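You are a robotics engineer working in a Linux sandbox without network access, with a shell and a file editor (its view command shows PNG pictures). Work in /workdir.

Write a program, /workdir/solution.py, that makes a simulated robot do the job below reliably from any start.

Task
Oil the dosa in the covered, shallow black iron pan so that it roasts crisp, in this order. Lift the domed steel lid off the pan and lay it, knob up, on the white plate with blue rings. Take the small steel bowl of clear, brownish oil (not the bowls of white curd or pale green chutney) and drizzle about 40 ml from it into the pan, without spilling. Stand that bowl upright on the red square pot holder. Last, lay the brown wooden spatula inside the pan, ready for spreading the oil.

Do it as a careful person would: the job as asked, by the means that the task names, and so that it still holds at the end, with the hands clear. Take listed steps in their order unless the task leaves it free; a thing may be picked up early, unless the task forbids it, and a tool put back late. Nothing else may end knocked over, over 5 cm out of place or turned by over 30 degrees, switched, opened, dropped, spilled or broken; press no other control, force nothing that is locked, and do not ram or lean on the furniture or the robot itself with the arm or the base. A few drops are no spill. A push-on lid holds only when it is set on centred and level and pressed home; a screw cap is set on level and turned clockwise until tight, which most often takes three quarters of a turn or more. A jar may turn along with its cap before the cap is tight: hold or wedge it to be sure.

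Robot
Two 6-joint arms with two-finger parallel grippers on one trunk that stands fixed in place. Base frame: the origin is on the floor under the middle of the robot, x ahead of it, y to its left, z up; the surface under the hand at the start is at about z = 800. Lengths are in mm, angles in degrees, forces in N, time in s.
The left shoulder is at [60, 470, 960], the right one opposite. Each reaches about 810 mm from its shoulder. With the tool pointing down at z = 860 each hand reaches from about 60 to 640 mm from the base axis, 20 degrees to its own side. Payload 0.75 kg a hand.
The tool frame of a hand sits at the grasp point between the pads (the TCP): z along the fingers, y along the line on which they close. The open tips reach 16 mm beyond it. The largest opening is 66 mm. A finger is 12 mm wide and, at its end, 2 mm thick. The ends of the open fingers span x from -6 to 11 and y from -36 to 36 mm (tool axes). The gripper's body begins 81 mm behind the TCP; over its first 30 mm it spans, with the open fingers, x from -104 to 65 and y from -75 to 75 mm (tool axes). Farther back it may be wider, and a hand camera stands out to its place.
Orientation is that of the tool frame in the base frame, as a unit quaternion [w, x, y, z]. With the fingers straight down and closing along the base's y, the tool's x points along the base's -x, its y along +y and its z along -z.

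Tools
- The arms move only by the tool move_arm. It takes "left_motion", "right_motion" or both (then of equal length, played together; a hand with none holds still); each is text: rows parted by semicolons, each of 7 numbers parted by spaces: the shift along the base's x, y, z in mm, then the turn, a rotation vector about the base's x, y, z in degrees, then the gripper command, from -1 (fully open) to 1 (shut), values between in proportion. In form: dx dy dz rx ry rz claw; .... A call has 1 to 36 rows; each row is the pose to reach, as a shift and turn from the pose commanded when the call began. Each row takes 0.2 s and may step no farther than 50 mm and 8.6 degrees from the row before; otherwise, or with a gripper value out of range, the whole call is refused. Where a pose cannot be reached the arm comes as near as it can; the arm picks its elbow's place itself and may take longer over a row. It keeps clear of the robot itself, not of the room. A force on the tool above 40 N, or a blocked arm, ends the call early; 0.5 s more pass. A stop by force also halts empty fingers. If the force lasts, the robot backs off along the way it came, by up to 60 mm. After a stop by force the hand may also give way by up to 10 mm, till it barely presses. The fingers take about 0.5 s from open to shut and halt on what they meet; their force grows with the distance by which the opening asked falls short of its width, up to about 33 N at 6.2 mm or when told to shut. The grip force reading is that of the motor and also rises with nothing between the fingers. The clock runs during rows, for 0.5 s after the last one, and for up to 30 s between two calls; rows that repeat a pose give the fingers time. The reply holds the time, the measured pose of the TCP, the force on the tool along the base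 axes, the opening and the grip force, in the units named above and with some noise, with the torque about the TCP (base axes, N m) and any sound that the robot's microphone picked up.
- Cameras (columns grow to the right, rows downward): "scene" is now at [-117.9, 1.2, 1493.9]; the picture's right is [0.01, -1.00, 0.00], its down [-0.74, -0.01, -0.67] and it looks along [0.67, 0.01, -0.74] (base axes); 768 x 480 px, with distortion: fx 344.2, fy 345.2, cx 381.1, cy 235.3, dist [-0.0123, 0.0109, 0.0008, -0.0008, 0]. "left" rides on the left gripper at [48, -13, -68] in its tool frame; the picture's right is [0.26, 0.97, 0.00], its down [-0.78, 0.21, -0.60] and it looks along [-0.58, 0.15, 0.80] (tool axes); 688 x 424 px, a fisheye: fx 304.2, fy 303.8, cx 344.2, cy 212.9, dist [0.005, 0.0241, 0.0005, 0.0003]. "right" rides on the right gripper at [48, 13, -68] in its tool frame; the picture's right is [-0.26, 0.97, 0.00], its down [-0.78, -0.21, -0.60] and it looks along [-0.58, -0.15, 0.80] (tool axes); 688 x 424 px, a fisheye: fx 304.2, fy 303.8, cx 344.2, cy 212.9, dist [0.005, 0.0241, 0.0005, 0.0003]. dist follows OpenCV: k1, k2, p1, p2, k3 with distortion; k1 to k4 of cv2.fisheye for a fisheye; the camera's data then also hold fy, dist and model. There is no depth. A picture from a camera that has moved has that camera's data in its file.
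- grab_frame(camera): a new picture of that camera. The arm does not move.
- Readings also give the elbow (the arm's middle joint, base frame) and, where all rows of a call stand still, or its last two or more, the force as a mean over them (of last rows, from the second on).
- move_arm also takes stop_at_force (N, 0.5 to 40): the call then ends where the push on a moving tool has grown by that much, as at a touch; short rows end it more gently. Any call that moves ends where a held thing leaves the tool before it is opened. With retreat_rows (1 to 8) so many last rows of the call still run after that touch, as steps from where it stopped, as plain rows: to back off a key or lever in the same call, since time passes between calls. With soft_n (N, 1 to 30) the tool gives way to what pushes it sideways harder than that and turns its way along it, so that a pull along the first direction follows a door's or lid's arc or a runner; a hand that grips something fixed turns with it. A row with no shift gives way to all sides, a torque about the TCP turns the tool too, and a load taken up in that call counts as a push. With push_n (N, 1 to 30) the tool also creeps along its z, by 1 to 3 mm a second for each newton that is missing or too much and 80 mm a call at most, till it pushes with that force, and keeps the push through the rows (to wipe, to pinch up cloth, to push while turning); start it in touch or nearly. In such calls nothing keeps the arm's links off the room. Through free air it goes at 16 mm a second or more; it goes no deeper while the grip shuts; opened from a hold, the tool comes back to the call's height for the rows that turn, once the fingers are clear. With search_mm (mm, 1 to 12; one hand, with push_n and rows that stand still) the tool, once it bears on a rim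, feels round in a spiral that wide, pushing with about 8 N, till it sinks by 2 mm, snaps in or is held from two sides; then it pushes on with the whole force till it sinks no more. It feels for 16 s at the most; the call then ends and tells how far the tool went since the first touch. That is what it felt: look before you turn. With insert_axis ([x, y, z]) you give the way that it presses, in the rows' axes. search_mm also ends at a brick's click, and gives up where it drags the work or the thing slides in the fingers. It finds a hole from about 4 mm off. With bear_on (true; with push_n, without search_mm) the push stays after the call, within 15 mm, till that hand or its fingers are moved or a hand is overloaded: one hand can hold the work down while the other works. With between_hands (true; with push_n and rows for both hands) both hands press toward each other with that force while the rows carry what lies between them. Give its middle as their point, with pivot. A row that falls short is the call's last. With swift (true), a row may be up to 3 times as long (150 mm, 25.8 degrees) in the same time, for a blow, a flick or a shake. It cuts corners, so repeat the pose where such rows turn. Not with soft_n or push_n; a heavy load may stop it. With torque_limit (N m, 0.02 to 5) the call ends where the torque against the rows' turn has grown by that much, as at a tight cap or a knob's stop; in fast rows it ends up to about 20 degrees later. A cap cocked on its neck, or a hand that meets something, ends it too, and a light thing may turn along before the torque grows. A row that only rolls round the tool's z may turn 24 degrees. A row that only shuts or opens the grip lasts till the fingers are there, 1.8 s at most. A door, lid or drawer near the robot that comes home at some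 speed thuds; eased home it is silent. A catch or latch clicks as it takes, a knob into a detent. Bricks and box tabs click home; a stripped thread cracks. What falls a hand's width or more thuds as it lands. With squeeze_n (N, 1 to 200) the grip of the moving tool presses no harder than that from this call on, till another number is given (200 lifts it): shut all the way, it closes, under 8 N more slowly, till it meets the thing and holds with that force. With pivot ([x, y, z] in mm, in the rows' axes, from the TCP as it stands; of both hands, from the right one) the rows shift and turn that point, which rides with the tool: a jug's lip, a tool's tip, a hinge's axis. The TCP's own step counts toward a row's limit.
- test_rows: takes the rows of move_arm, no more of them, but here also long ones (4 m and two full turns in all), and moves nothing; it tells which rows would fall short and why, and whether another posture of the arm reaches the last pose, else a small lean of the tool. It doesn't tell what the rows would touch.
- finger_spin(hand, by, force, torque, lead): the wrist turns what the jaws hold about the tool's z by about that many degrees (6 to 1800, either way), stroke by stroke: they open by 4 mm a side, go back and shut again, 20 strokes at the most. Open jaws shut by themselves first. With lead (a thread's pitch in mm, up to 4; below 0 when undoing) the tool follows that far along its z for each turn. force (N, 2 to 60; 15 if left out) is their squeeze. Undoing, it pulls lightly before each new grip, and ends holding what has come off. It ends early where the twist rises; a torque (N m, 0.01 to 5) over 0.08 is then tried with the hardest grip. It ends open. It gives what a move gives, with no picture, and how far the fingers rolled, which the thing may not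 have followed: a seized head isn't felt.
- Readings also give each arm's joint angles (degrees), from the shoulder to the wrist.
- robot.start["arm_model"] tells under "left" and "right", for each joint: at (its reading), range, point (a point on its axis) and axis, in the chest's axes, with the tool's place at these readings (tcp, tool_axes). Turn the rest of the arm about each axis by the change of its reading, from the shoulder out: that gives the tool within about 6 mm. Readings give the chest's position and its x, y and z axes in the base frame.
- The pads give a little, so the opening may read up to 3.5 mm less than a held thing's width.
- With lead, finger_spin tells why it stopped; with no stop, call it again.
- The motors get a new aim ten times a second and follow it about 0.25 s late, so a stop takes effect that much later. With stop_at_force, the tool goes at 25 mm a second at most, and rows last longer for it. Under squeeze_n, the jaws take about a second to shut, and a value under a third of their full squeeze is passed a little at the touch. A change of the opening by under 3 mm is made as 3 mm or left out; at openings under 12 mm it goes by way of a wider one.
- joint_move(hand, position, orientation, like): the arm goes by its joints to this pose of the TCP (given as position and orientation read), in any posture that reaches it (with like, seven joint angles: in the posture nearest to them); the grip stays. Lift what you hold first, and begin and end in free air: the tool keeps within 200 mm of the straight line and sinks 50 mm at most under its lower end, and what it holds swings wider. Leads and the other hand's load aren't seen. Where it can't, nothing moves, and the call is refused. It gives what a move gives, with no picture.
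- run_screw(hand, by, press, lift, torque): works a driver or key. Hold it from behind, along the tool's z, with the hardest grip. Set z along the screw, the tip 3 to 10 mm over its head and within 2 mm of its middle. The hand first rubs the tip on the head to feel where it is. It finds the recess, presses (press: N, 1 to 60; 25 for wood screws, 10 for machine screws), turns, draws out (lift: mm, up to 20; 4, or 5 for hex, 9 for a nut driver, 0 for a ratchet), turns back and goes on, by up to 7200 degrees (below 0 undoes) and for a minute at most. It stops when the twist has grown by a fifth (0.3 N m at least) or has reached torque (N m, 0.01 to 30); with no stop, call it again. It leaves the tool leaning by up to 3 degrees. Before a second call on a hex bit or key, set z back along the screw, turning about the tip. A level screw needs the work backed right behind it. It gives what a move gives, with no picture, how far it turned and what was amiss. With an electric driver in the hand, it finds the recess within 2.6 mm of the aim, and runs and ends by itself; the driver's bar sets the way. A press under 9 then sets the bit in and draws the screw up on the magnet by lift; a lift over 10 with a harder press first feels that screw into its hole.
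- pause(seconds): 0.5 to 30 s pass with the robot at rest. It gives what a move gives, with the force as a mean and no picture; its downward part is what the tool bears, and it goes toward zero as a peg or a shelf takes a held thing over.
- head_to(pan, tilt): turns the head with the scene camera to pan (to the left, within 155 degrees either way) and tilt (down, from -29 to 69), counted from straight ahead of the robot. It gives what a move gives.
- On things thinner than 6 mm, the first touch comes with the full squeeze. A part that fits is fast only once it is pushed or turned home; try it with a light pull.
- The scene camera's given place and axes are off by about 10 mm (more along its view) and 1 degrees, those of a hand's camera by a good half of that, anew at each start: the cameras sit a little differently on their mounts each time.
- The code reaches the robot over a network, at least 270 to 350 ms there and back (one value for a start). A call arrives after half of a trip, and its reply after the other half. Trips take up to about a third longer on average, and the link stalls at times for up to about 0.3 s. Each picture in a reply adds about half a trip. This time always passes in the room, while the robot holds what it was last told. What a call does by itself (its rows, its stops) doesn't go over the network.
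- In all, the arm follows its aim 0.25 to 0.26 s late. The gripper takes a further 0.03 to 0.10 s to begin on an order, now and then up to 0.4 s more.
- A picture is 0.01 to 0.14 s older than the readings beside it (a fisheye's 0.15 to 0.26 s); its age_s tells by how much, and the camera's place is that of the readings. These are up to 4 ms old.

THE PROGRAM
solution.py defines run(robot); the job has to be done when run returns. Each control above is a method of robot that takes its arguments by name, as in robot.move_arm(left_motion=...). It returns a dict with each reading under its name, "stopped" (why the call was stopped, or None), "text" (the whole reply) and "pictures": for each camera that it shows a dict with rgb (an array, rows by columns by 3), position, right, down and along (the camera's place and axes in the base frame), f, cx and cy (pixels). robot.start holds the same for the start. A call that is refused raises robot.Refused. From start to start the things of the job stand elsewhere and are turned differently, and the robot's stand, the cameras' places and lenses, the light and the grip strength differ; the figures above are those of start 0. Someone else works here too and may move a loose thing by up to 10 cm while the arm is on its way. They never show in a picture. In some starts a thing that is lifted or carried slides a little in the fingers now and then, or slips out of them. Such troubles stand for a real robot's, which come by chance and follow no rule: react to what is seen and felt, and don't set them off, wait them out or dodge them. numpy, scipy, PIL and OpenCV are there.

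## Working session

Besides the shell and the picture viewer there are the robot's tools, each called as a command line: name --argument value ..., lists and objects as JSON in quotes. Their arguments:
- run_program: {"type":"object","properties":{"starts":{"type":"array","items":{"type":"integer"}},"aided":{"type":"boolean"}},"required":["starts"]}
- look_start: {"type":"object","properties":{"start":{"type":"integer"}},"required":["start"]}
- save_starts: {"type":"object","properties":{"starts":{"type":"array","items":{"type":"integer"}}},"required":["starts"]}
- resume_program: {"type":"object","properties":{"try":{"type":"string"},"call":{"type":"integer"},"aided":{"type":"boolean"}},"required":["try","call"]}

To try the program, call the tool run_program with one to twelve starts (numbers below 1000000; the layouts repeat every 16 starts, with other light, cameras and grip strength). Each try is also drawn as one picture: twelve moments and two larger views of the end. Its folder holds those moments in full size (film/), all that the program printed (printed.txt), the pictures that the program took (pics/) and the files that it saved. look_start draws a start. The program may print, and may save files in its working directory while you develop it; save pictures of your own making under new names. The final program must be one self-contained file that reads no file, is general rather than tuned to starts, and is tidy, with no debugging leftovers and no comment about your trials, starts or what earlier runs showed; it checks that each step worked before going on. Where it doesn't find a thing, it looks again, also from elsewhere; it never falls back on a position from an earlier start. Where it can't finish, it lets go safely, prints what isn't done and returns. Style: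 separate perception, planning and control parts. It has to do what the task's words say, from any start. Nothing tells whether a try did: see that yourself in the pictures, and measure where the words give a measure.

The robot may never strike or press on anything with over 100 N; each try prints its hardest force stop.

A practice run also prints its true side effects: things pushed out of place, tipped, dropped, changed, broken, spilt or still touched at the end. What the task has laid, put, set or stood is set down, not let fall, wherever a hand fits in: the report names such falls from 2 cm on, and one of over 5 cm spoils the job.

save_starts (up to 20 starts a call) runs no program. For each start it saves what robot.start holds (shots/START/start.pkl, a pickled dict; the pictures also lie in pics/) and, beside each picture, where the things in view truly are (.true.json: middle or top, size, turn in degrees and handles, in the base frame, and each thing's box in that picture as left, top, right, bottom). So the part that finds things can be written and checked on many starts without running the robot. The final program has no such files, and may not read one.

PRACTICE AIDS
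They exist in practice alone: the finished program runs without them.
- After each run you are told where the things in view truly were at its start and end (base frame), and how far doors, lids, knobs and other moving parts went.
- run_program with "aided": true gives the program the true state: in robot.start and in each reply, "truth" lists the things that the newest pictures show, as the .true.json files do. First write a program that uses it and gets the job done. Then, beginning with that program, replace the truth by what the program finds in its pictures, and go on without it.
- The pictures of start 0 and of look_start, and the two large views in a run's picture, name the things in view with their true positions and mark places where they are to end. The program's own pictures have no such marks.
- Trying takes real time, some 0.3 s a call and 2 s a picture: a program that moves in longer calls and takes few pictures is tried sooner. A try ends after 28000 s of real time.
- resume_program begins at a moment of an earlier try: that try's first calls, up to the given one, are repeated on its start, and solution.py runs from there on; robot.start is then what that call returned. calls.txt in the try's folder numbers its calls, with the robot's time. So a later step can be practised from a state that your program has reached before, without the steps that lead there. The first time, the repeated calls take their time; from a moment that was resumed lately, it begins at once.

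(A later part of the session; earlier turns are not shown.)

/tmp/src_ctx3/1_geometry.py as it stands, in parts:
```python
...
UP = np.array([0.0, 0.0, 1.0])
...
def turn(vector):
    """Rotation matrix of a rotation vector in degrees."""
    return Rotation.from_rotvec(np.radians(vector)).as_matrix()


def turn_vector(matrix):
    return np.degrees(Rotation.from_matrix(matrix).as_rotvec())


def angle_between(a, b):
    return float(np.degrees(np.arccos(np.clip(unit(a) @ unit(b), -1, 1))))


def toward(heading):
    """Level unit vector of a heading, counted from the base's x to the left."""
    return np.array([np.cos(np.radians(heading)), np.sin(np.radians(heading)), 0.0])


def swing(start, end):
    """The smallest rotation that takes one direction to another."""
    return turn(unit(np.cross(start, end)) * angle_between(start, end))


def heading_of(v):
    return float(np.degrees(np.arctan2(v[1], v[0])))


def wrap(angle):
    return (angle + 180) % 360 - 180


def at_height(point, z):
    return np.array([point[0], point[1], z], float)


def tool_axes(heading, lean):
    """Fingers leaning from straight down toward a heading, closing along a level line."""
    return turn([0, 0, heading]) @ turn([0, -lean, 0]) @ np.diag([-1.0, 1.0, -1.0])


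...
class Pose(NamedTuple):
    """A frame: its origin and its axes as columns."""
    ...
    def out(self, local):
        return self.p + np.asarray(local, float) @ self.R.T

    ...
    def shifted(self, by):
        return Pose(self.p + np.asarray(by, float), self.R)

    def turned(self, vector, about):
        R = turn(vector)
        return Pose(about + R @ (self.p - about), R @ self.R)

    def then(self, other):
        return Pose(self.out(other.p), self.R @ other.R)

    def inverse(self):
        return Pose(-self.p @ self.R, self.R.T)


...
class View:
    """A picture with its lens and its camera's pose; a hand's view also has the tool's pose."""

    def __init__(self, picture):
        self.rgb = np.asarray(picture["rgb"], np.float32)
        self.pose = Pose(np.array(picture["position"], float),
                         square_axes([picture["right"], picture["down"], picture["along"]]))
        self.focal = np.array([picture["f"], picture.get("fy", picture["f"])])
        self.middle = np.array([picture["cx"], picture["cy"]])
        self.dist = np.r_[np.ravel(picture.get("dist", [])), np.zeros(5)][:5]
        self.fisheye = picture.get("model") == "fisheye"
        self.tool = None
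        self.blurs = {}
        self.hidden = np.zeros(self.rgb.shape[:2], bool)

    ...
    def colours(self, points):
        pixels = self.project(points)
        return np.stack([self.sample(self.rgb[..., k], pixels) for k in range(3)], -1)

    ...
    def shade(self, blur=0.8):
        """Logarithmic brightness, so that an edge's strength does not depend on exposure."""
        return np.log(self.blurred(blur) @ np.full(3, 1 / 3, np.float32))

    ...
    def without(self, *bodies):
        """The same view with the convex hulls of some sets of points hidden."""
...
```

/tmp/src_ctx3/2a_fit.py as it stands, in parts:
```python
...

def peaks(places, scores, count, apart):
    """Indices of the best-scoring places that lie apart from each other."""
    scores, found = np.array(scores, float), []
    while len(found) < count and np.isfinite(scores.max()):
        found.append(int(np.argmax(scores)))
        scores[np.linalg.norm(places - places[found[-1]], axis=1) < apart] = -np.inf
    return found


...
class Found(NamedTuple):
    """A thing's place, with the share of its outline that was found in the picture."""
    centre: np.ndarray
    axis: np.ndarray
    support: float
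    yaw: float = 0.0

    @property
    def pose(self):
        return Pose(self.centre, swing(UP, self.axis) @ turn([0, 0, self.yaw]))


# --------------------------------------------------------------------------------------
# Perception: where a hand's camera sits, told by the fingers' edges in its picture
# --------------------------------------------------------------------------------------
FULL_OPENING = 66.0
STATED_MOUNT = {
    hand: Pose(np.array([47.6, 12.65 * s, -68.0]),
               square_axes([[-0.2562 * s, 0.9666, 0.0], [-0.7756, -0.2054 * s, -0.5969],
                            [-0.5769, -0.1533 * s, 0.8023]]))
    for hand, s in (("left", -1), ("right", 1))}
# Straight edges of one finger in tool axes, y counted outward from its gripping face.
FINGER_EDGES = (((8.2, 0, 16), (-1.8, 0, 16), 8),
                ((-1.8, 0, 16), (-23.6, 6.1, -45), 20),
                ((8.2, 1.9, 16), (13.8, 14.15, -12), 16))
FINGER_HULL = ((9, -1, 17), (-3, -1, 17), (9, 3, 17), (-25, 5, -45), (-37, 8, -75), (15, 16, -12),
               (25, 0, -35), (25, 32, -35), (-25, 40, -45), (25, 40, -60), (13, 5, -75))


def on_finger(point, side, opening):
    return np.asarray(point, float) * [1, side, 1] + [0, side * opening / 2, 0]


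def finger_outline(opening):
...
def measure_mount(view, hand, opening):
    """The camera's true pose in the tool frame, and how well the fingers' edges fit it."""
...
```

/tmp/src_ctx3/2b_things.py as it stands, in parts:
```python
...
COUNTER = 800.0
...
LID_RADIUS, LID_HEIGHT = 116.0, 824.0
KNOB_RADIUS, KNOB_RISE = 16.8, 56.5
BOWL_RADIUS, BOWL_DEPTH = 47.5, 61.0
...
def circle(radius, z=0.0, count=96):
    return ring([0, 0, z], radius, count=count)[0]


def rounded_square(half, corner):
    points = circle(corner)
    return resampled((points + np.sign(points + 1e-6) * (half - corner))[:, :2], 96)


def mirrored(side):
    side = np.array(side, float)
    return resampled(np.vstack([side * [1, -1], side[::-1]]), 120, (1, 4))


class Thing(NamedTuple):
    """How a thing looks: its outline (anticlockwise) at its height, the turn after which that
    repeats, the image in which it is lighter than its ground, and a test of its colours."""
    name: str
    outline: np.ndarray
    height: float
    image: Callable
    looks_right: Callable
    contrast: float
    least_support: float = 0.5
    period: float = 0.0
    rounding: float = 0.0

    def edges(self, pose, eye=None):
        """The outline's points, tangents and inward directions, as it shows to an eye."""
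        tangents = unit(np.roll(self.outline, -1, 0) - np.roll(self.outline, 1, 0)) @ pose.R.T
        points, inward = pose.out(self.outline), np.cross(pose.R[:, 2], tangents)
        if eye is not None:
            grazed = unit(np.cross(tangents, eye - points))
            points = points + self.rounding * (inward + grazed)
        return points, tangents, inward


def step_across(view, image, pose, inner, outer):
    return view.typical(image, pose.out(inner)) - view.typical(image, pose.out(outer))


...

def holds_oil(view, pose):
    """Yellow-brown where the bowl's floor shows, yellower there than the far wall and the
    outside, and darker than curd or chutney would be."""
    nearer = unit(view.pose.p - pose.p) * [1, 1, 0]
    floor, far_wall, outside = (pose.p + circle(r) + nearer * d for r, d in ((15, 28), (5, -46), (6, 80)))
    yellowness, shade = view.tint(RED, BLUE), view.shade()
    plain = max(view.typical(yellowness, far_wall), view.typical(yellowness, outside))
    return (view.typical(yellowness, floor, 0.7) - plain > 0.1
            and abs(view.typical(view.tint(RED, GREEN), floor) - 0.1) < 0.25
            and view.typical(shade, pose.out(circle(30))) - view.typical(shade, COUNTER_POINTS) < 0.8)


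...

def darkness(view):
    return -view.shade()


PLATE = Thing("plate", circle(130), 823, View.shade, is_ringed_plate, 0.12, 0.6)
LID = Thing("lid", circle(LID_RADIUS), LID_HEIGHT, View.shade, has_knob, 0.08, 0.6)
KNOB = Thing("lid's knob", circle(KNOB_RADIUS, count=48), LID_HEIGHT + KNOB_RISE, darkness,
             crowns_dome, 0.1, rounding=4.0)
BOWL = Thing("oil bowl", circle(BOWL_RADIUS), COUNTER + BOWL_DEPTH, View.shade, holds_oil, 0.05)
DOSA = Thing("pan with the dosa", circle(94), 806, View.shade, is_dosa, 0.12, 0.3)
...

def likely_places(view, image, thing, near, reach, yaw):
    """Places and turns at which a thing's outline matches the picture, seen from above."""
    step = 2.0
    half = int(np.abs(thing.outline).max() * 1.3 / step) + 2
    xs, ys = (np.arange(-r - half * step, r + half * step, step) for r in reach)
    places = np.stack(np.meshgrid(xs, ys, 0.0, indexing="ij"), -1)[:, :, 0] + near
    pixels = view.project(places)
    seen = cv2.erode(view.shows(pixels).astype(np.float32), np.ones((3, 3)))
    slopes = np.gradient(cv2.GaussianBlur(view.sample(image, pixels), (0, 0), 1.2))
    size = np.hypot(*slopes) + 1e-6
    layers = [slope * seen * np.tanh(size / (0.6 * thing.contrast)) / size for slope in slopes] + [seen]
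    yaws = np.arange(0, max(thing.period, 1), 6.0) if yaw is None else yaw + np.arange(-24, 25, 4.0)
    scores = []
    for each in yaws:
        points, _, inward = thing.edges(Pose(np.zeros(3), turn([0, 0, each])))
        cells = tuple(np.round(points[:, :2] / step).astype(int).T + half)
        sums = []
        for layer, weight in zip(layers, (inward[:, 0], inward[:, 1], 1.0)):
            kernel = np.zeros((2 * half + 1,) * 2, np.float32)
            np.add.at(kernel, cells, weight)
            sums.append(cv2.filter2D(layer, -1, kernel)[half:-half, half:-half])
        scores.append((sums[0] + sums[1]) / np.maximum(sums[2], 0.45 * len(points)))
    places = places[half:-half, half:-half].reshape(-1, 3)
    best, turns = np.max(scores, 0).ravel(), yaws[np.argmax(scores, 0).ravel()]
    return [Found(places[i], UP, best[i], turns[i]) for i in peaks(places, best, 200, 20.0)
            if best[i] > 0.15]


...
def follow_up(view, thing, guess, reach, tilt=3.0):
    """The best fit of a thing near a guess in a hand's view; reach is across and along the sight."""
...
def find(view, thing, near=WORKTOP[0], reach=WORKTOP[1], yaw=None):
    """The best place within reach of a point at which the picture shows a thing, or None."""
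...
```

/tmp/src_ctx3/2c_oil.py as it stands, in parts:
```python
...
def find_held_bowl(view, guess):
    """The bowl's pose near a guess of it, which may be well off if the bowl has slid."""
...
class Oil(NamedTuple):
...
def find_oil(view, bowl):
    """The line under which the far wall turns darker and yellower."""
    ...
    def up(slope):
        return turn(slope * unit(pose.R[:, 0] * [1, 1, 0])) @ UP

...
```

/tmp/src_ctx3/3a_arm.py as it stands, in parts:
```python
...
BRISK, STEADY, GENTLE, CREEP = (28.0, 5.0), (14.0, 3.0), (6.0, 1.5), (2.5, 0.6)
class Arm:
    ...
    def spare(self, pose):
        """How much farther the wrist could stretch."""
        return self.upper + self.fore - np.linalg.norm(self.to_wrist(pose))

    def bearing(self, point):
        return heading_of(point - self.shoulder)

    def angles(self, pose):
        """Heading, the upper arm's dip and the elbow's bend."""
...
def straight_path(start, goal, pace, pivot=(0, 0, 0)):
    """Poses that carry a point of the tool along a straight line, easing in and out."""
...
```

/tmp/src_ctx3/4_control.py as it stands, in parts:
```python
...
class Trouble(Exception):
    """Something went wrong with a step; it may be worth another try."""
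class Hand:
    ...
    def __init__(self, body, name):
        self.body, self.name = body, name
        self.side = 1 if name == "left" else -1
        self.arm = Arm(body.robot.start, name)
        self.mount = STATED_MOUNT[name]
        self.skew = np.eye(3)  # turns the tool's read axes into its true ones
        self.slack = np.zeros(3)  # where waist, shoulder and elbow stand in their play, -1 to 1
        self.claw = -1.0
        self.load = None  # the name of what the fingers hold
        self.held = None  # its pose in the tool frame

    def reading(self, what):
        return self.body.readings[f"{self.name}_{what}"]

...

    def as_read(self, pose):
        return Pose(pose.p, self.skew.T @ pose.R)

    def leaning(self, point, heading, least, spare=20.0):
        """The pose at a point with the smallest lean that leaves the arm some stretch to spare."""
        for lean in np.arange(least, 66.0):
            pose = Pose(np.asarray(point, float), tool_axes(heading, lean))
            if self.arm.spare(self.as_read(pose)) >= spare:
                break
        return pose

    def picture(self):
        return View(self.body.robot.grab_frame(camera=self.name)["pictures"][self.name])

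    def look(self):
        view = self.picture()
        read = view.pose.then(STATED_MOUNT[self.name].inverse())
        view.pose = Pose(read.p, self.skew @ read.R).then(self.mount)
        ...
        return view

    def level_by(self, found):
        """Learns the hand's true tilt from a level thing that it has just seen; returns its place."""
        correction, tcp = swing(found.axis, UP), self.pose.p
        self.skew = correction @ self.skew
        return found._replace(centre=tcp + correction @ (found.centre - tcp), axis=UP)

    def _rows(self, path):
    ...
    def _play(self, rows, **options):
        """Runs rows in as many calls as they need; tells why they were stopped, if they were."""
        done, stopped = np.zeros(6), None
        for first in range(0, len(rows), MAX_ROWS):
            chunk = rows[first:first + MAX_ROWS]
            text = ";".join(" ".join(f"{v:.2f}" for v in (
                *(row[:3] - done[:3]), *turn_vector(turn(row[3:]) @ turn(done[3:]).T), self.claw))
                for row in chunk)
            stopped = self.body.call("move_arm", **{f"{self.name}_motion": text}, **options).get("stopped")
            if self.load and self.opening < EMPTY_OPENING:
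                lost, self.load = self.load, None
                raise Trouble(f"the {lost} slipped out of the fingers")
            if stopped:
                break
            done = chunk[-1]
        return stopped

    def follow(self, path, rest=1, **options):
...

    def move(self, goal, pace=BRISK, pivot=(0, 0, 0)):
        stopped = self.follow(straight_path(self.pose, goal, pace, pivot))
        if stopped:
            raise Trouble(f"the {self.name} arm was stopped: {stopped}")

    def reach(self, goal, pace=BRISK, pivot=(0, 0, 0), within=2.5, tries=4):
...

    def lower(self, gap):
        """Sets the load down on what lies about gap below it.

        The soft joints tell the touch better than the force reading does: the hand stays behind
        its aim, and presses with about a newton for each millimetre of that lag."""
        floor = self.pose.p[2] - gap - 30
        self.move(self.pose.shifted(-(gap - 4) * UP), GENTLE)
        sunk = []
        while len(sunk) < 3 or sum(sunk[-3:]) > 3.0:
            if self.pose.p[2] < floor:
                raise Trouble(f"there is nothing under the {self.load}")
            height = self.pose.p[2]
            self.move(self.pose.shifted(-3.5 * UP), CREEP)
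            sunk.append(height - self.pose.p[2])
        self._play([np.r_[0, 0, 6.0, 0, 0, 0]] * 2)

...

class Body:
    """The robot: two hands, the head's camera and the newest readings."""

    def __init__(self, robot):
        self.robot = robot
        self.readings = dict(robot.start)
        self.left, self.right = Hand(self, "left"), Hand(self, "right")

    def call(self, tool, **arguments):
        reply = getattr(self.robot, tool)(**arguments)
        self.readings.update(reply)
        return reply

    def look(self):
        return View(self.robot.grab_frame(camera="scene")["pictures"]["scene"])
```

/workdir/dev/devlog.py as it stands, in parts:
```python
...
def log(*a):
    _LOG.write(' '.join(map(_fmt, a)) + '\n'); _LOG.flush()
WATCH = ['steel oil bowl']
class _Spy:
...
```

```bash
cd /workdir; python3 - <<'E'
import re
def sub(path, old, new, n=1):
    s=open(path).read(); assert s.count(old)>=1,(path,old); open(path,'w').write(s.replace(old,new) if n==0 else s.replace(old,new,n))
sub('src/1_geometry.py','''def tool_axes(''','''def apart(a, b):
    """The distance between two points, seen from above."""
    return float(np.hypot(a[0] - b[0], a[1] - b[1]))


def box(xs, ys, zs):
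    return np.array([(x, y, z) for x in xs for y in ys for z in zs], float)


def tool_axes(''')
sub('src/1_geometry.py','''    """A picture with its lens and its camera's pose; a hand's view also has the tool's pose."""''','''    """A picture with its lens and its camera's pose."""''')
sub('src/1_geometry.py','''        self.tool = None
''','')
sub('src/2a_fit.py','def peaks(places, scores, count, apart):','def peaks(places, scores, count, gap):')
sub('src/2a_fit.py','axis=1) < apart]','axis=1) < gap]')
sub('src/2b_things.py','''    repeats, the image in which it is lighter than its ground, and a test of its colours."""''','''    repeats, the image in which it is lighter than its ground, and a test of its colours.
    bulk encloses the whole thing."""''')
sub('src/2b_things.py','''    rounding: float = 0.0

''','''    rounding: float = 0.0
    bulk: np.ndarray = None

''')
sub('src/2b_things.py','''def darkness(view):
    return -view.shade()
''','''def darkness(view):
    return -view.shade()


def whiteness(view):
    """Brightness without thin dark lines, such as the plate's rings."""
    return cv2.morphologyEx(view.shade(), cv2.MORPH_CLOSE,
                            cv2.getStructuringElement(cv2.MORPH_ELLIPSE, (7, 7)))
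''')
s=open('src/2b_things.py').read()
a=s.index('PLATE = Thing('); b=s.index('def likely_places')
s=s[:a]+'''PLATE = Thing("plate", circle(130), 823, whiteness, is_ringed_plate, 0.12, 0.6)
LID = Thing("lid", circle(LID_RADIUS), LID_HEIGHT, View.shade, has_knob, 0.08, 0.6)
KNOB = Thing("lid's knob", circle(KNOB_RADIUS, count=48), LID_HEIGHT + KNOB_RISE, darkness,
             crowns_dome, 0.1, rounding=4.0,
             bulk=np.vstack([circle(LID_RADIUS + 3, -KNOB_RISE), circle(75, -25), circle(20, 3)]))
BOWL = Thing("oil bowl", circle(BOWL_RADIUS), COUNTER + BOWL_DEPTH, View.shade, holds_oil, 0.05,
             bulk=np.vstack([circle(BOWL_RADIUS + 4), circle(44, -BOWL_DEPTH)]))
KNOWN_BOWL = BOWL._replace(looks_right=lambda view, pose: True)  # where it was last let go
DOSA = Thing("pan with the dosa", circle(94), 806, View.shade, is_dosa, 0.12, 0.3)
HOLDER = Thing("pot holder", rounded_square(70, 36), 807, redness, is_red, 0.06, period=90, rounding=4.0)
SPATULA = Thing("spatula", mirrored([(-113, 5), (-50, 6.5), (53, 7.5), (78, 16.5), (108, 19), (113, 15)]),
                807, redness, is_wooden, 0.025, 0.45, period=360, rounding=5.0,
                bulk=box((-118, 118), (-22, 22), (-8, 8)))
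LAID_SPATULA = SPATULA._replace(height=815, image=darkness, looks_right=lies_on_dosa, contrast=0.06)


'''+s[b:]
s=s.replace('''def holds_oil(''','''def lies_on_dosa(view, pose):
    handle = np.linspace([-70, 0, 0], [70, 0, 0], 30)
    return all(step_across(view, view.shade(), pose, handle, handle + [0, aside, 0]) < -0.2
               for aside in (-22, 22))


def holds_oil(''')
open('src/2b_things.py','w').write(s)
E
cat > src/3b_poses.py <<'E'
# --------------------------------------------------------------------------------------
# Planning: where the hands go
# --------------------------------------------------------------------------------------
HEAD_TILT = 47.0
LID_LIFT = 28.0
BOWL_OPENING = SPATULA_OPENING = 40.0
BOWL_SAG = 7.0  # how far the bowl rolls in the fingers as they take its weight
BOWL_LEAN = 45.0
HOLDER_THICKNESS = 12.0
SPATULA_BALANCE = 8.0  # from its middle toward the blade


class Target(NamedTuple):
    """Where a load is to go: as the head sees it, and what a hand's camera adds to that."""
    thing: Thing
    seen: Found
    offset: np.ndarray

    @property
    def centre(self):
        return self.seen.centre + self.offset


def upright(centre, heading):
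    return Pose(np.asarray(centre, float), turn([0, 0, heading]))


def lean_of(pose):
    return angle_between(pose.R[:, 2], -UP)


def heading_of_tool(pose):
    return heading_of(np.cross(pose.R[:, 1], UP))


def spaced(corners, step):
    """Points along straight legs, at most step apart."""
    for a, b in zip(corners, corners[1:]):
        count = int(np.ceil((apart(a, b) - 2) / step))
        yield from (a + (b - a) * k / count for k in range(1, count + 1))


def rest_pose(hand):
    return Pose(np.array([300.0, 460.0 * hand.side, 1120.0]), tool_axes(0, 20))


def wall_poses(hand):
    """Poses in which the fingers stand out against the bare wall."""
    y, headings = (400.0, (-12, -28)) if hand.side > 0 else (-310.0, (30, 46))
    return [Pose(np.array([395.0, y, 1220.0]), tool_axes(heading, 72)) for heading in headings]


def search_poses(hand):
    """Poses from which a hand's camera sees its half of the counter."""
    return [Pose(np.array([x, y * hand.side, 1080.0]), tool_axes(-heading * hand.side, 12))
            for x, y, heading in ((260, 400, 0), (300, 140, 30), (480, 220, 25))]


def overlook(hand, centre):
    """A pose from which a hand's camera sees the whole of a flat thing."""
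    heading = hand.arm.bearing(centre)
    return hand.leaning(at_height(centre - 125 * toward(heading), 1020), heading, 8, 60)


def standing_off(pose, back, up):
    """A pose drawn back, against the way the fingers lean, and up."""
    return pose.shifted(up * UP - back * toward(heading_of_tool(pose)))


def knob_grip(hand, knob):
    pose = hand.leaning(knob + [0, 0, 25], hand.arm.bearing(knob), 15)
    return Pose(knob - [0, 0, 1], pose.R)


def bowl_heading(hand, point):
    """The right hand comes at the bowl from the right: far out so that it passes between stove
    and jar, nearer in so that its wrist stays bent."""
    return float(np.interp(point[0], [520, 640], [hand.arm.bearing(point) + 33, 45]))


def bowl_overlook(rim):
    return Pose(np.minimum(rim + [-130, -60, 165], [570, 0, 1100]), tool_axes(35, 25))


def bowl_grip(hand, bowl):
    """One finger inside and one outside the wall on the bowl's left. The more the fingers have
    to lean, the less deep they can go before the inner one meets the rim behind it."""
    heading = bowl_heading(hand, bowl.centre)
    pose = hand.leaning(bowl.centre + 45 * toward(heading + 90), heading, BOWL_LEAN, 23)
    pose = pose.shifted((0.75 * (lean_of(pose) - BOWL_LEAN) - 10.5) * UP)
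    return pose.turned(turn_vector(swing(UP, bowl.axis)), bowl.centre)


def bowl_route(hand, start, goal, pan):
    """Straight out from between stove and jar, then to the goal, no higher than need be."""
    corner = np.r_[np.clip(540, start[0] - 120, start[0]), start[1:]]
    for point in spaced([start, corner, goal], 25):
        rise = np.interp(min(apart(point, pan), apart(point, goal)), [215, 275], [37, 25])
        yield upright(at_height(point, BOWL.height + rise), bowl_heading(hand, point))


def pouring_place(hand, dosa):
    """The oil runs down the outer wall, so the lip stands beyond the dosa's middle. The dosa is
    the bowl's background for the left camera."""
    heading = bowl_heading(hand, dosa)
    centre = dosa + 15 * toward(heading + 90) + 24 * toward(heading)
    return upright(at_height(centre, BOWL.height + 36), heading)


def tipped(bowl, angle):
    """A bowl tipped about its lip, which lies opposite the fingers."""
    return bowl.turned(angle * bowl.R[:, 0], bowl.out([0, -BOWL_RADIUS, 0]))


def watch_pose(hand, bowl):
    """The left camera looks into the held bowl from the side, clear of the other hand."""
    heading = heading_of(bowl.R[:, 0])
    axes = tool_axes(heading - 167, 27)
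    return Pose(bowl.p + 160 * toward(heading + 15) + 145 * UP - axes @ hand.mount.p, axes)


def spatula_grip(hand, spatula, pan):
    """Across the handle where it balances, finger ends on the counter, leaning along it as much
    as the arm needs to reach the pan."""
    lean = lean_of(hand.leaning(at_height(pan, 860), hand.arm.bearing(pan), 18, 40))
    axes = tool_axes(60 + wrap(2 * (spatula.yaw - 60)) / 2, lean)
    ends = at_height(spatula.pose.out([SPATULA_BALANCE, 0, 0]), spatula.centre[2] - 6)
    return Pose(ends - axes @ [3.0, 0.0, 16.0] + 5 * np.sin(np.radians(lean)) * UP, axes)


def spatula_route(start, goal, bowl):
    """Low over the counter and the pan's rim, but over the bowl if that is in the way."""
    first = heading_of(start.R[:, 0])
    spin = wrap(heading_of(goal.R[:, 0]) - first)
    for point in spaced([start.p, goal.p], 45):
        pose = upright(point, first + spin * apart(point, start.p) / apart(goal.p, start.p))
        room = min(apart(bowl, part) for part in pose.out(np.outer(np.arange(-160, 161, 10), [1, 0, 0])))
        yield pose._replace(p=at_height(point, SPATULA.height + np.interp(room, [75, 100], [95, 42])))


# --------------------------------------------------------------------------------------
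# Planning: how far to tip the bowl
# --------------------------------------------------------------------------------------
class Dose:
    """Keeps count of the oil poured, by the fall of its level in the upright bowl.

    Tipped by an angle, the bowl keeps the oil that lies under a level plane through its lip."""
    WANTED = 40.0
    ML_PER_MM = 5.45
    LIP = 41.6  # the fall of that plane on the bowl's axis, for a slope of one

    def __init__(self):
        self.first = self.depth = None
        self.bias = None  # by how much the bowl acts as if it were tipped farther

    @property
    def poured(self):
        return 0.0 if self.first is None else (self.depth - self.first) * self.ML_PER_MM

    @property
    def complete(self):
        return self.poured >= self.WANTED - 3

    def angle_for(self, depth):
        return float(np.degrees(np.arctan2(depth, self.LIP)))

    def note(self, depth, angle=None):
        """Takes in a new level; angle is how far the bowl has been tipped since the last."""
        if self.first is None:
            self.first = depth
        elif angle is None:
            self.bias = None
        elif depth - self.depth > 0.4:
            self.bias = self.angle_for(depth) - angle
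        else:
            self.bias = self.angle_for(depth) - angle - (1.0 if self.poured > 25 else 2.0)
        self.depth = depth

    def next_angle(self):
        """Only part of what is missing, till the bowl has shown how it pours."""
        missing = self.WANTED - self.poured
        share = 0.4 if self.bias is None else 0.7 if missing > 30 else 1.0
        return self.angle_for(self.depth + share * missing / self.ML_PER_MM) - (self.bias or 0.0)


E
python3 - <<'E'
import re
p='/workdir/src/4_control.py'
def sub(old,new):
    s=open(p).read(); assert s.count(old)==1,old; open(p,'w').write(s.replace(old,new))
sub('''        self.load = None  # the name of what the fingers hold
        self.held = None  # its pose in the tool frame
''','''        self.load = None  # the thing that the fingers hold
        self.held = None  # its pose in the tool frame
        self.narrowest = 0.0  # the least opening of a firm grip on it
''')
sub('''    def as_read(self, pose):''','''    @property
    def load_pose(self):
        return self.pose.then(self.held)

    @property
    def firm(self):
        return self.opening >= self.narrowest

    @property
    def stretched(self):
        return self.arm.spare(self.as_read(self.pose)) < 48

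    def bulk(self):
        """Convex parts that together enclose the arm and its load."""
        pose, half = self.pose, self.opening / 2
        parts = [np.vstack([box((-4, 12), (-half - 5, half + 5), [18]),
                            box((-37, 25), (-half - 40, half + 40), [-81])]),
                 box((-45, 45), (-75, 75), (-135, -81)), box((-104, 75), (-35, 35), (-135, -60))]
        parts = [pose.out(part) for part in parts]
        joints = [pose.out([0, 0, -135]), pose.out([0, 0, -self.arm.hand]),
                  np.array(self.reading("elbow")), self.arm.shoulder]
        girth = box(*[(-32, 32)] * 3)
        parts += [np.vstack([a + girth, b + girth]) for a, b in zip(joints, joints[1:])]
        return parts + ([self.load_pose.out(self.load.bulk)] if self.load else [])

    def as_read(self, pose):''')
sub('''    @property
    def load_pose(self):
        return self.pose.then(self.held)

    def carry(''','''    def draw_in(self):
        """Near full stretch, the joints' friction reads as an overload when shoulder and elbow
        fold together. So they take turns: the shoulder lifts, the elbow lowers and draws in."""
        base = self.pose
        for _ in range(8):
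            if not self.stretched:
                break
            heading, dip, bend = self.arm.angles(self.as_read(self.pose))
            back = 20 * np.tan(np.radians(dip + bend)) / np.cos(np.radians(heading))
            self.move(Pose(at_height(self.pose.p, base.p[2] + 20) + [1.5, 0, 0], base.R), GENTLE)
            self.move(Pose(np.r_[self.pose.p[0] - back, base.p[1:]], base.R), GENTLE)

    def carry(''')
sub('''        """Learns the hand's true tilt from a level thing that it has just seen; returns its place."""
''','''        """Learns the hand's true tilt from a level thing that it has just seen; returns its place.
        A thing that seems to lean more than a hand can be off does lean."""
        if angle_between(found.axis, UP) > 7.5:
            return found
''')
sub('''                raise Trouble(f"the {lost} slipped out of the fingers")
            if stopped:
                break
''','''                raise Trouble(f"the {lost.name} slipped out of the fingers")
            if stopped:
                self.slack = np.array([0.0, 0.64, 0.0])  # the aim is now where the arm stands
                break
''')
sub('''        stopped = self.follow(straight_path(self.pose, goal, pace, pivot))
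        if stopped:
            raise Trouble(f"the {self.name} arm was stopped: {stopped}")
''','''        """A stretched arm is now and then stopped by its own friction; it then starts anew."""
        for _ in range(3):
            stopped = self.follow(straight_path(self.pose, goal, pace, pivot))
            if not stopped:
                return
            if not self.stretched:
                break
        raise Trouble(f"the {self.name} arm was stopped: {stopped}")
''')
s=open(p).read()
a=s.index('    def lower(self, gap):'); b=s.index('class Body:')
s=s[:a]+'''    def convey(self, route, pace):
        """Carries in short moves, so that the load keeps its height and a failing grip is felt."""
        for pose in route:
            self.carry(pose, pace, tries=1)
            if not self.firm:
                raise Trouble(f"the {self.load.name} is slipping")

    def lower(self, gap):
        """Goes down till the load or the fingers rest on what lies about gap below.

        The soft joints tell the touch better than the force reading does: the hand stays behind
        its aim, and presses with about a newton for each millimetre of that lag."""
        floor = self.pose.p[2] - gap - 32
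        self.move(self.pose.shifted(min(4 - gap, 0) * UP), GENTLE)
        sunk = []
        while len(sunk) < 3 or sum(sunk[-3:]) > 3.0:
            if self.pose.p[2] < floor:
                raise Trouble(f"the {self.name} hand met nothing as it went down")
            height = self.pose.p[2]
            self.move(self.pose.shifted(-3.5 * UP), CREEP)
            sunk.append(height - self.pose.p[2])
        self._play([np.r_[0, 0, 6.0, 0, 0, 0]] * 2)

    def set_opening(self, width):
        self.claw = float(np.clip(1 - 2 * width / FULL_OPENING, -1, 1))
        self._play([np.zeros(6)] * 3)

    def grasp(self, thing, pose, narrowest, widest):
        """Shuts the fingers on a thing that stands at a pose."""
        before = self.opening
        self.set_opening(0)
        if not narrowest <= self.opening <= widest:
            self.set_opening(before)
            raise Trouble(f"the fingers missed the {thing.name}")
        self.load, self.held, self.narrowest = thing, self.pose.inverse().then(pose), narrowest

    def release(self):
        self.load = None
        self.set_opening(self.opening + 34)


'''+s[b:]
open(p,'w').write(s)
E
cat > src/5_job.py <<'E'
# --------------------------------------------------------------------------------------
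# Control: the steps of the job
# --------------------------------------------------------------------------------------
class Job:
    """Each step can be begun again from whatever state a trouble has left."""

    def __init__(self, robot):
        self.body = Body(robot)
        self.left, self.right = self.body.left, self.body.right
        self.plate = self.pan = self.holder = None
        self.bowl_handled = False
        self.dose = Dose()

    # Looking ---------------------------------------------------------------------------
    def rest(self, hand):
        """Lifts an empty hand clear of everything and takes it out of the head's view."""
        if np.linalg.norm(hand.pose.p - rest_pose(hand).p) > 40:
            if hand.pose.p[2] < 920:
                hand.reach(hand.pose.shifted(50 * UP), GENTLE, within=12, tries=2)
            hand.draw_in()
            hand.claw = -1.0
            hand.move(rest_pose(hand))

    def wake(self):
        """Finds out how each hand's camera sits."""
        self.body.call("head_to", pan=0, tilt=HEAD_TILT)
        for hand in (self.left, self.right):
            self.rest(hand)
            best = 0.6
            for pose in wall_poses(hand):
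                hand.move(pose)
                mount, support = measure_mount(hand.picture(), hand.name, hand.opening)
                log("mount", hand.name, mount.p - STATED_MOUNT[hand.name].p, support)  #DEV
                if support > best:
                    hand.mount, best = mount, support
                if best > 0.92:
                    break
            self.rest(hand)

    def outlooks(self):
        """Views of the counter, from the head first and then from each free hand."""
        free = [hand for hand in (self.right, self.left) if not hand.load]
        for hand in free:
            self.rest(hand)
        yield self.body.look()
        for pan in (-20, 20, 0):
            self.body.call("head_to", pan=pan, tilt=HEAD_TILT)
            yield self.body.look()
        if len(free) == 2:
            for hand in free:
                for pose in search_poses(hand):
                    hand.move(pose)
                    yield hand.look()
                self.rest(hand)

    def locate(self, *things):
        """The place of the first of some things that can be seen."""
        for view in self.outlooks():
            for thing in things:
                found = find(view, thing)
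                if found:
                    log("located", thing.name, found)  #DEV
                    return found
        raise Trouble(f"the {things[0].name} was not found")

    def sight(self, hand, thing, near, reach, yaw=None):
        """Finds a level thing in a hand's picture, and the hand's own tilt by it."""
        found = find(hand.look(), thing, near, (reach, reach), yaw)
        log("sighted", thing.name, found)  #DEV
        if not found:
            raise Trouble(f"the {thing.name} is not where it was seen")
        return hand.level_by(found)

    def survey(self, hand, thing):
        """Finds a place for a load, with the head and with the hand that will bring it."""
        seen = self.locate(thing)
        for _ in range(3):
            hand.move(overlook(hand, seen.centre))
            sighted = self.sight(hand, thing, seen.centre, 130)
            before, seen = seen, self.locate(thing)
            if apart(before.centre, seen.centre) < 6:
                log("surveyed", thing.name, sighted.centre)  #DEV
                return Target(thing, seen, (sighted.centre - seen.centre) * [1, 1, 0])
        raise Trouble(f"the {thing.name} does not stay in its place")

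    def followed(self, target, view=None):
        """A target at its new place, if the head sees past the arms that it has been moved."""
        parts = [part - target.offset for hand in (self.left, self.right) for part in hand.bulk()]
        view = (view or self.body.look()).without(*parts)
        seen = find(view, target.thing, target.seen.centre, (125, 125))
        log("followed", target.thing.name, seen)  #DEV
        return target._replace(seen=seen) if seen and apart(seen.centre, target.seen.centre) > 10 else target

    def bring(self, hand, target, route_to, pace):
        """Carries a load over a target, and after it if that is moved meanwhile."""
        for _ in range(4):
            route = list(route_to(target.centre))
            hand.convey(route + route[-1:], pace)
            before, target = target, self.followed(target)
            if target is before:
                return target
        raise Trouble(f"the {target.thing.name} does not stay in its place")

    def home_in(self, hand, thing, found, grip_of, back, up, tilt):
        """Hovers off a thing till the hand's camera finds it where it was expected."""
        for _ in range(4):
            hand.reach(standing_off(grip_of(found), back, up), STEADY, within=4, tries=2)
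            seen = follow_up(hand.look(), thing, found, (24, 16), tilt)
            log("homing", thing.name, seen)  #DEV
            if seen.support < 0.65:
                break
            if np.linalg.norm(seen.centre - found.centre) < 10:
                return seen
            found = found._replace(centre=seen.centre, yaw=seen.yaw)
        raise Trouble(f"the {thing.name} is not where it was seen")

    def lies_on(self, thing, target, within):
        """Whether the head sees a thing on the middle of a target."""
        view = next(self.outlooks())
        found = find(view, thing, target.seen.centre, (125, 125))
        if found:
            target = self.followed(target, view.without(found.pose.out(thing.bulk)))
        log("lies", thing.name, found, found and apart(found.centre, target.seen.centre))  #DEV
        return bool(found) and apart(found.centre, target.seen.centre) < within

    def set_down(self, hand, rise):
        """Sets the load down on something that is about rise higher than its usual ground."""
        hand.lower(hand.load_pose.p[2] - hand.load.height - rise)
        hand.release()
        self.rest(hand)

    # The lid ---------------------------------------------------------------------------
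    def take_lid(self):
        hand = self.left
        knob = self.locate(LID, KNOB)
        knob = knob._replace(centre=at_height(knob.centre, KNOB.height), axis=UP)
        hand.move(standing_off(knob_grip(hand, knob.centre), 50, 120))
        view = hand.look()
        lid = find(view, LID, knob.centre, (130, 130))
        log("sighted lid", lid)  #DEV
        if lid:
            lid = hand.level_by(lid)
            knob = lid._replace(centre=lid.centre + KNOB_RISE * lid.axis)
        else:
            knob = follow_up(view, KNOB, knob, (45, 25), 0.7)
        knob = self.home_in(hand, KNOB, knob, lambda found: knob_grip(hand, found.centre), 0, 38, 0.7)
        hand.reach(knob_grip(hand, knob.centre), GENTLE)
        hand.grasp(KNOB, knob._replace(centre=hand.pose.p + UP).pose, 22, 40)
        hand.carry(upright(at_height(hand.load_pose.p, KNOB.height + LID_LIFT), 0), GENTLE)

    def lay_lid(self):
        hand = self.left
        if not hand.load:
            self.plate = self.survey(hand, PLATE)
            self.take_lid()

        def route_to(plate):
            for point in spaced([hand.load_pose.p, plate], 50):
                yield upright(at_height(point, KNOB.height + LID_LIFT), 0)

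        self.plate = self.bring(hand, self.plate, route_to, STEADY)
        self.set_down(hand, -2)

    def lid_is_laid(self):
        return self.lies_on(KNOB, self.plate, 22)

    # The oil ---------------------------------------------------------------------------
    def sight_bowl(self):
        hand = self.right
        last, hand.parted = hand.parted, None
        thing, near, reach = (KNOWN_BOWL, last, 70) if last is not None else (BOWL, self.locate(BOWL).centre, 160)
        near = at_height(near, BOWL.height)
        hand.move(bowl_overlook(near))
        return self.sight(hand, thing, near, reach)

    def grasp_bowl(self):
        hand = self.right
        bowl = self.sight_bowl()
        hand.set_opening(BOWL_OPENING)

        def grip_of(found):
            return bowl_grip(hand, found)

        bowl = hand.level_by(self.home_in(hand, BOWL, bowl, grip_of, 45, 75, 2))
        bowl = self.home_in(hand, BOWL, bowl, grip_of, 10, 36, 1)
        grip = grip_of(bowl)
        hand.reach(standing_off(grip, 0, 22), GENTLE, within=3)
        hand.reach(grip, GENTLE, within=3, tries=3)
        hand.grasp(BOWL, bowl._replace(yaw=heading_of_tool(grip)).pose, 4.2, 12)
        hand.held = hand.held.turned(BOWL_SAG * hand.held.R[:, 0], np.zeros(3))
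        return bowl.centre

    def take_bowl(self):
        """A bowl that stands too far out for a deep grip is first set down nearer."""
        hand = self.right
        for may_shift in (True, False):
            rim = self.grasp_bowl()
            shallow = lean_of(hand.pose) > BOWL_LEAN + 5
            heading = bowl_heading(hand, rim)
            hand.convey([upright(rim + (12 if hand.stretched else 25) * UP, heading)] * 2, GENTLE)
            hand.draw_in()
            if not (shallow and may_shift):
                break
            hand.convey((upright(at_height(point, rim[2] + 14), heading)
                         for point in spaced([hand.load_pose.p, rim - [56, 0, 0]], 18)), GENTLE)
            self.set_down(hand, 0)

    def gauge(self):
        """The depth of the oil in the held bowl, which is first set upright if it has slid."""
        hand, depth = self.right, None
        for _ in range(3):
            view, pose = self.left.look(), hand.load_pose
            bowl = find_held_bowl(view, Found(pose.p, pose.R[:, 2], 0.0))
            oil = find_oil(view, bowl)
            log("gauge", bowl, "off", bowl.centre - pose.p, "read", pose.R[:2, 2] * 57.3, "depth", oil.depth, oil.up[:2] * 57.3, oil.support)  #DEV
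            if bowl.support < 0.55 or oil.support < 0.6:
                continue
            depth, axis = oil.depth, swing(oil.up, UP) @ bowl.axis
            if angle_between(axis, pose.R[:, 2]) < 4:
                break
            hand.held = hand.pose.inverse().then(Pose(pose.p, swing(pose.R[:, 2], axis) @ pose.R))
            hand.convey([pouring_place(hand, self.pan.centre)] * 2, GENTLE)
        if depth is None:
            raise Trouble("the oil in the bowl cannot be seen")
        return depth

    def drizzle(self, place, angle):
        """Tips the bowl slowly, lets the oil run and tips it back; returns the angle reached."""
        hand = self.right
        hand.convey([tipped(place, angle - 7)], (6, 2))
        hand.convey([tipped(place, angle - 1.5), tipped(place, angle)], CREEP)
        self.body.call("pause", seconds=4)
        reached = angle_between(hand.load_pose.R[:, 2], UP)
        hand.convey([place.shifted(5 * UP), place], (8, 3))
        self.body.call("pause", seconds=2)
        return reached

    def pour_oil(self):
        hand = self.right
        if not hand.load:
            self.holder = self.survey(hand, HOLDER)
            self.pan = self.survey(hand, DOSA)
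            self.take_bowl()
        self.pan = self.bring(hand, self.pan, lambda pan: bowl_route(
            hand, hand.load_pose.p, pouring_place(hand, pan).p, pan), GENTLE)
        place = pouring_place(hand, self.pan.centre)
        self.left.reach(watch_pose(self.left, place), STEADY, within=8, tries=2)
        self.dose.note(self.gauge())
        for _ in range(7):
            if self.dose.complete:
                break
            before, self.pan = self.pan, self.followed(self.pan)
            if self.pan is not before:
                raise Trouble("the pan has been moved")
            angle = self.dose.next_angle()
            reached = self.drizzle(place, angle)
            self.dose.note(self.gauge(), reached)
            log("POUR asked", angle, "reached", reached, "poured", self.dose.poured, "bias", self.dose.bias)  #DEV
        self.rest(self.left)

    def oil_is_poured(self):
        return self.dose.complete

    def stand_bowl(self):
        hand = self.right
        if not hand.load:
            self.holder = self.survey(hand, HOLDER)
            self.take_bowl()
        self.holder = self.bring(hand, self.holder, lambda holder: bowl_route(
            hand, hand.load_pose.p, holder, self.pan.centre), GENTLE)
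        self.set_down(hand, HOLDER_THICKNESS)

    def bowl_stands(self):
        return self.lies_on(KNOWN_BOWL._replace(height=BOWL.height + HOLDER_THICKNESS), self.holder, 28)

    # The spatula -----------------------------------------------------------------------
    def take_spatula(self):
        hand = self.right
        spatula = self.locate(SPATULA)

        def grip_of(found):
            return spatula_grip(hand, found, self.pan.centre)

        hand.move(standing_off(grip_of(spatula), 100, 170))
        spatula = self.sight(hand, SPATULA, spatula.centre, 130)
        hand.set_opening(SPATULA_OPENING)
        spatula = self.home_in(hand, SPATULA, spatula, grip_of, 45, 70, 1)
        spatula = self.home_in(hand, SPATULA, spatula, grip_of, 0, 32, 1)
        grip = grip_of(spatula)
        hand.reach(standing_off(grip, 0, 14), GENTLE)
        hand.lower(hand.pose.p[2] - grip.p[2])
        heading = heading_of_tool(grip)
        along = (spatula.centre - hand.pose.p) @ toward(heading)
        hand.grasp(SPATULA, upright(hand.pose.p + along * toward(heading) + (spatula.centre - grip.p) * UP,
                                    heading), 6, 26)
        hand.convey([upright(at_height(hand.load_pose.p, SPATULA.height + 42), heading)] * 2, GENTLE)

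    def lay_spatula(self):
        hand = self.right
        if not hand.load:
            self.pan = self.survey(hand, DOSA)
            self.take_spatula()
        self.pan = self.bring(hand, self.pan, lambda pan: spatula_route(
            hand.load_pose, upright(pan, hand.arm.bearing(pan)), self.holder.centre), STEADY)
        hand.carry(upright(at_height(self.pan.centre, SPATULA.height + 15), hand.arm.bearing(self.pan.centre)),
                   GENTLE)
        hand.look()  #DEV
        hand.release()
        self.rest(hand)

    def spatula_is_laid(self):
        return self.lies_on(LAID_SPATULA, self.pan, 30)

    # Troubles --------------------------------------------------------------------------
    def recover(self, keep_hold=True):
        """Sets down what is not firmly held, and takes the free hands out of the way."""
        for hand in (self.right, self.left):
            try:
                if hand.load and not (keep_hold and hand.firm):
                    self.set_down(hand, HOLDER_THICKNESS)
                if not hand.load:
                    self.rest(hand)
            except (Trouble, self.body.robot.Refused) as trouble:
                print(f"While clearing up: {trouble}.")

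    def attempt(self, do, holds):
        for _ in range(5):
            try:
                do()
                if holds():
                    return True
                print("The step did not hold; doing it again.")
            except (Trouble, self.body.robot.Refused) as trouble:
                print(f"Trouble: {trouble}.")
                log("TROUBLE", trouble)  #DEV
                self.recover()
        return False


def run(robot):
    job = Job(robot)
    steps = [("lay the lid on the plate", job.lay_lid, job.lid_is_laid),
             ("pour the oil into the pan", job.pour_oil, job.oil_is_poured),
             ("stand the bowl on the pot holder", job.stand_bowl, job.bowl_stands),
             ("lay the spatula in the pan", job.lay_spatula, job.spatula_is_laid)]
    job.attempt(job.wake, lambda: True)
    for k, (_, do, holds) in enumerate(steps):
        if not job.attempt(do, holds):
            job.recover(keep_hold=False)
            print("Not done:", "; ".join(step[0] for step in steps[k:]))
            return
    print(f"Done, with about {job.dose.poured:.0f} ml of oil in the pan.")
E
python3 - <<'E'
p='/workdir/src/4_control.py'
def sub(old,new):
    s=open(p).read(); assert s.count(old)==1,old; open(p,'w').write(s.replace(old,new))
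sub('''        self.narrowest = 0.0  # the least opening of a firm grip on it
''','''        self.narrowest = 0.0  # the least opening of a firm grip on it
        self.parted = None  # where the last load was let go or lost
''')
sub('''                lost, self.load = self.load, None
''','''                lost, self.load, self.parted = self.load, None, self.load_pose.p
''')
sub('''        self.load = None
        self.set_opening(self.opening + 34)''','''        self.load, self.parted = None, self.load_pose.p
        self.set_opening(self.opening + 34)''')
p='/workdir/src/5_job.py'
sub('''        self.bowl_handled = False
''','')
p='/workdir/dev/io_.py'
E
sed -i "s/WATCH = \['steel oil bowl'\]/WATCH = ['steel oil bowl', 'wooden spatula']/" dev/devlog.py
dev/build.sh dev && echo ok
```

```text
ok
```

run_program --starts '[24]' --aided true

```text
start 24: the program ran to its end; ended at 484 s after 220 calls; force stops 0; side effects: none; picture: runs/014_start24/film.png
truly, at the start (base frame, mm): steel pan lid middle [400.0, 0.0, 852.0], turned -90.0 degrees; dinner plate middle [380.0, 320.0, 812.0], turned -90.0 degrees; steel oil bowl middle [688.0, -166.0, 831.0], turned -90.0 degrees; iron dosa pan middle [400.0, 0.0, 813.0], turned -90.0 degrees; pot holder middle [444.0, -374.0, 806.0], turned 85.0 degrees; wooden spatula middle [272.0, -348.0, 807.0], turned 64.0 degrees; right burner knob middle [588.0, 25.0, 881.0], turned to 0.0 degrees (shut 0.0, open 170.0); middle burner knob middle [588.0, 257.0, 881.0], turned to 0.0 degrees (shut 0.0, open 170.0); oil spoon middle [565.0, -200.0, 807.0], turned 82.0 degrees; low pan support middle [778.0, 26.0, 925.0], turned -45.0 degrees; burner head middle [778.0, 26.0, 913.0], turned -90.0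 degrees; drip tray middle [778.0, 26.0, 905.0], turned -70.0 degrees
truly, at the end (base frame, mm): steel pan lid middle [370.0, 307.0, 851.0], turned -92.0 degrees; dinner plate middle [380.0, 320.0, 812.0], turned -90.0 degrees; steel oil bowl middle [377.0, 31.0, 837.0], turned -49.0 degrees; iron dosa pan middle [400.0, 0.0, 813.0], turned -90.0 degrees; pot holder middle [444.0, -374.0, 806.0], turned 85.0 degrees; wooden spatula middle [272.0, -348.0, 807.0], turned 64.0 degrees; iron turner middle [260.0, 491.0, 804.0], turned -90.0 degrees; left burner knob middle [588.0, 483.0, 881.0], turned to 0.0 degrees (shut 0.0, open 170.0); lid middle [690.0, -395.0, 1079.0], turned 180.0 degrees; paprika jar middle [690.0, -395.0, 1045.0], turned 180.0 degrees; dish cloth middle [303.0, -703.0, 801.0], its own corners [[224.0, -618.0, 801.0], [219.0, -777.0, 801.0], [378.0, -785.0, 801.0], [383.0, -625.0, 801.0]], 100% lying open; lid middle [685.0, -395.0, 957.0], turned 180.0 degrees; middle burner knob middle [588.0, 257.0, 881.0], turned to 0.0 degrees (shut 0.0, open 170.0); cinnamon jar middle [685.0, -395.0, 923.0], turned 180.0 degrees; tongs middle [564.0, -645.0, 815.0], turned -90.0 degrees
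truly, parts that move: right burner knob turns from 0 (shut) to 170 (open) degrees: 0 at the start, 0 to 0 on the way, 0 at the end; middle burner knob turns from 0 (shut) to 170 (open) degrees: 0 at the start, 0 to 0 on the way, 0 at the end; left burner knob turns from 0 (shut) to 170 (open) degrees: 0 at the start, 0 to 0 on the way, 0 at the end; top right drawers drawer slides from 0 (shut) to 475 (open) mm: 0 at the start, 0 to 0 on the way, 0 at the end
Trouble: the oil bowl is slipping.
Trouble: the oil bowl is slipping.
Trouble: the oil bowl is not where it was seen.
Trouble: the oil bowl is not where it was seen.
Trouble: the oil bowl is not where it was seen.
Not done: pour the oil into the pan; stand the bowl on the pot holder; lay the spatula in the pan
```

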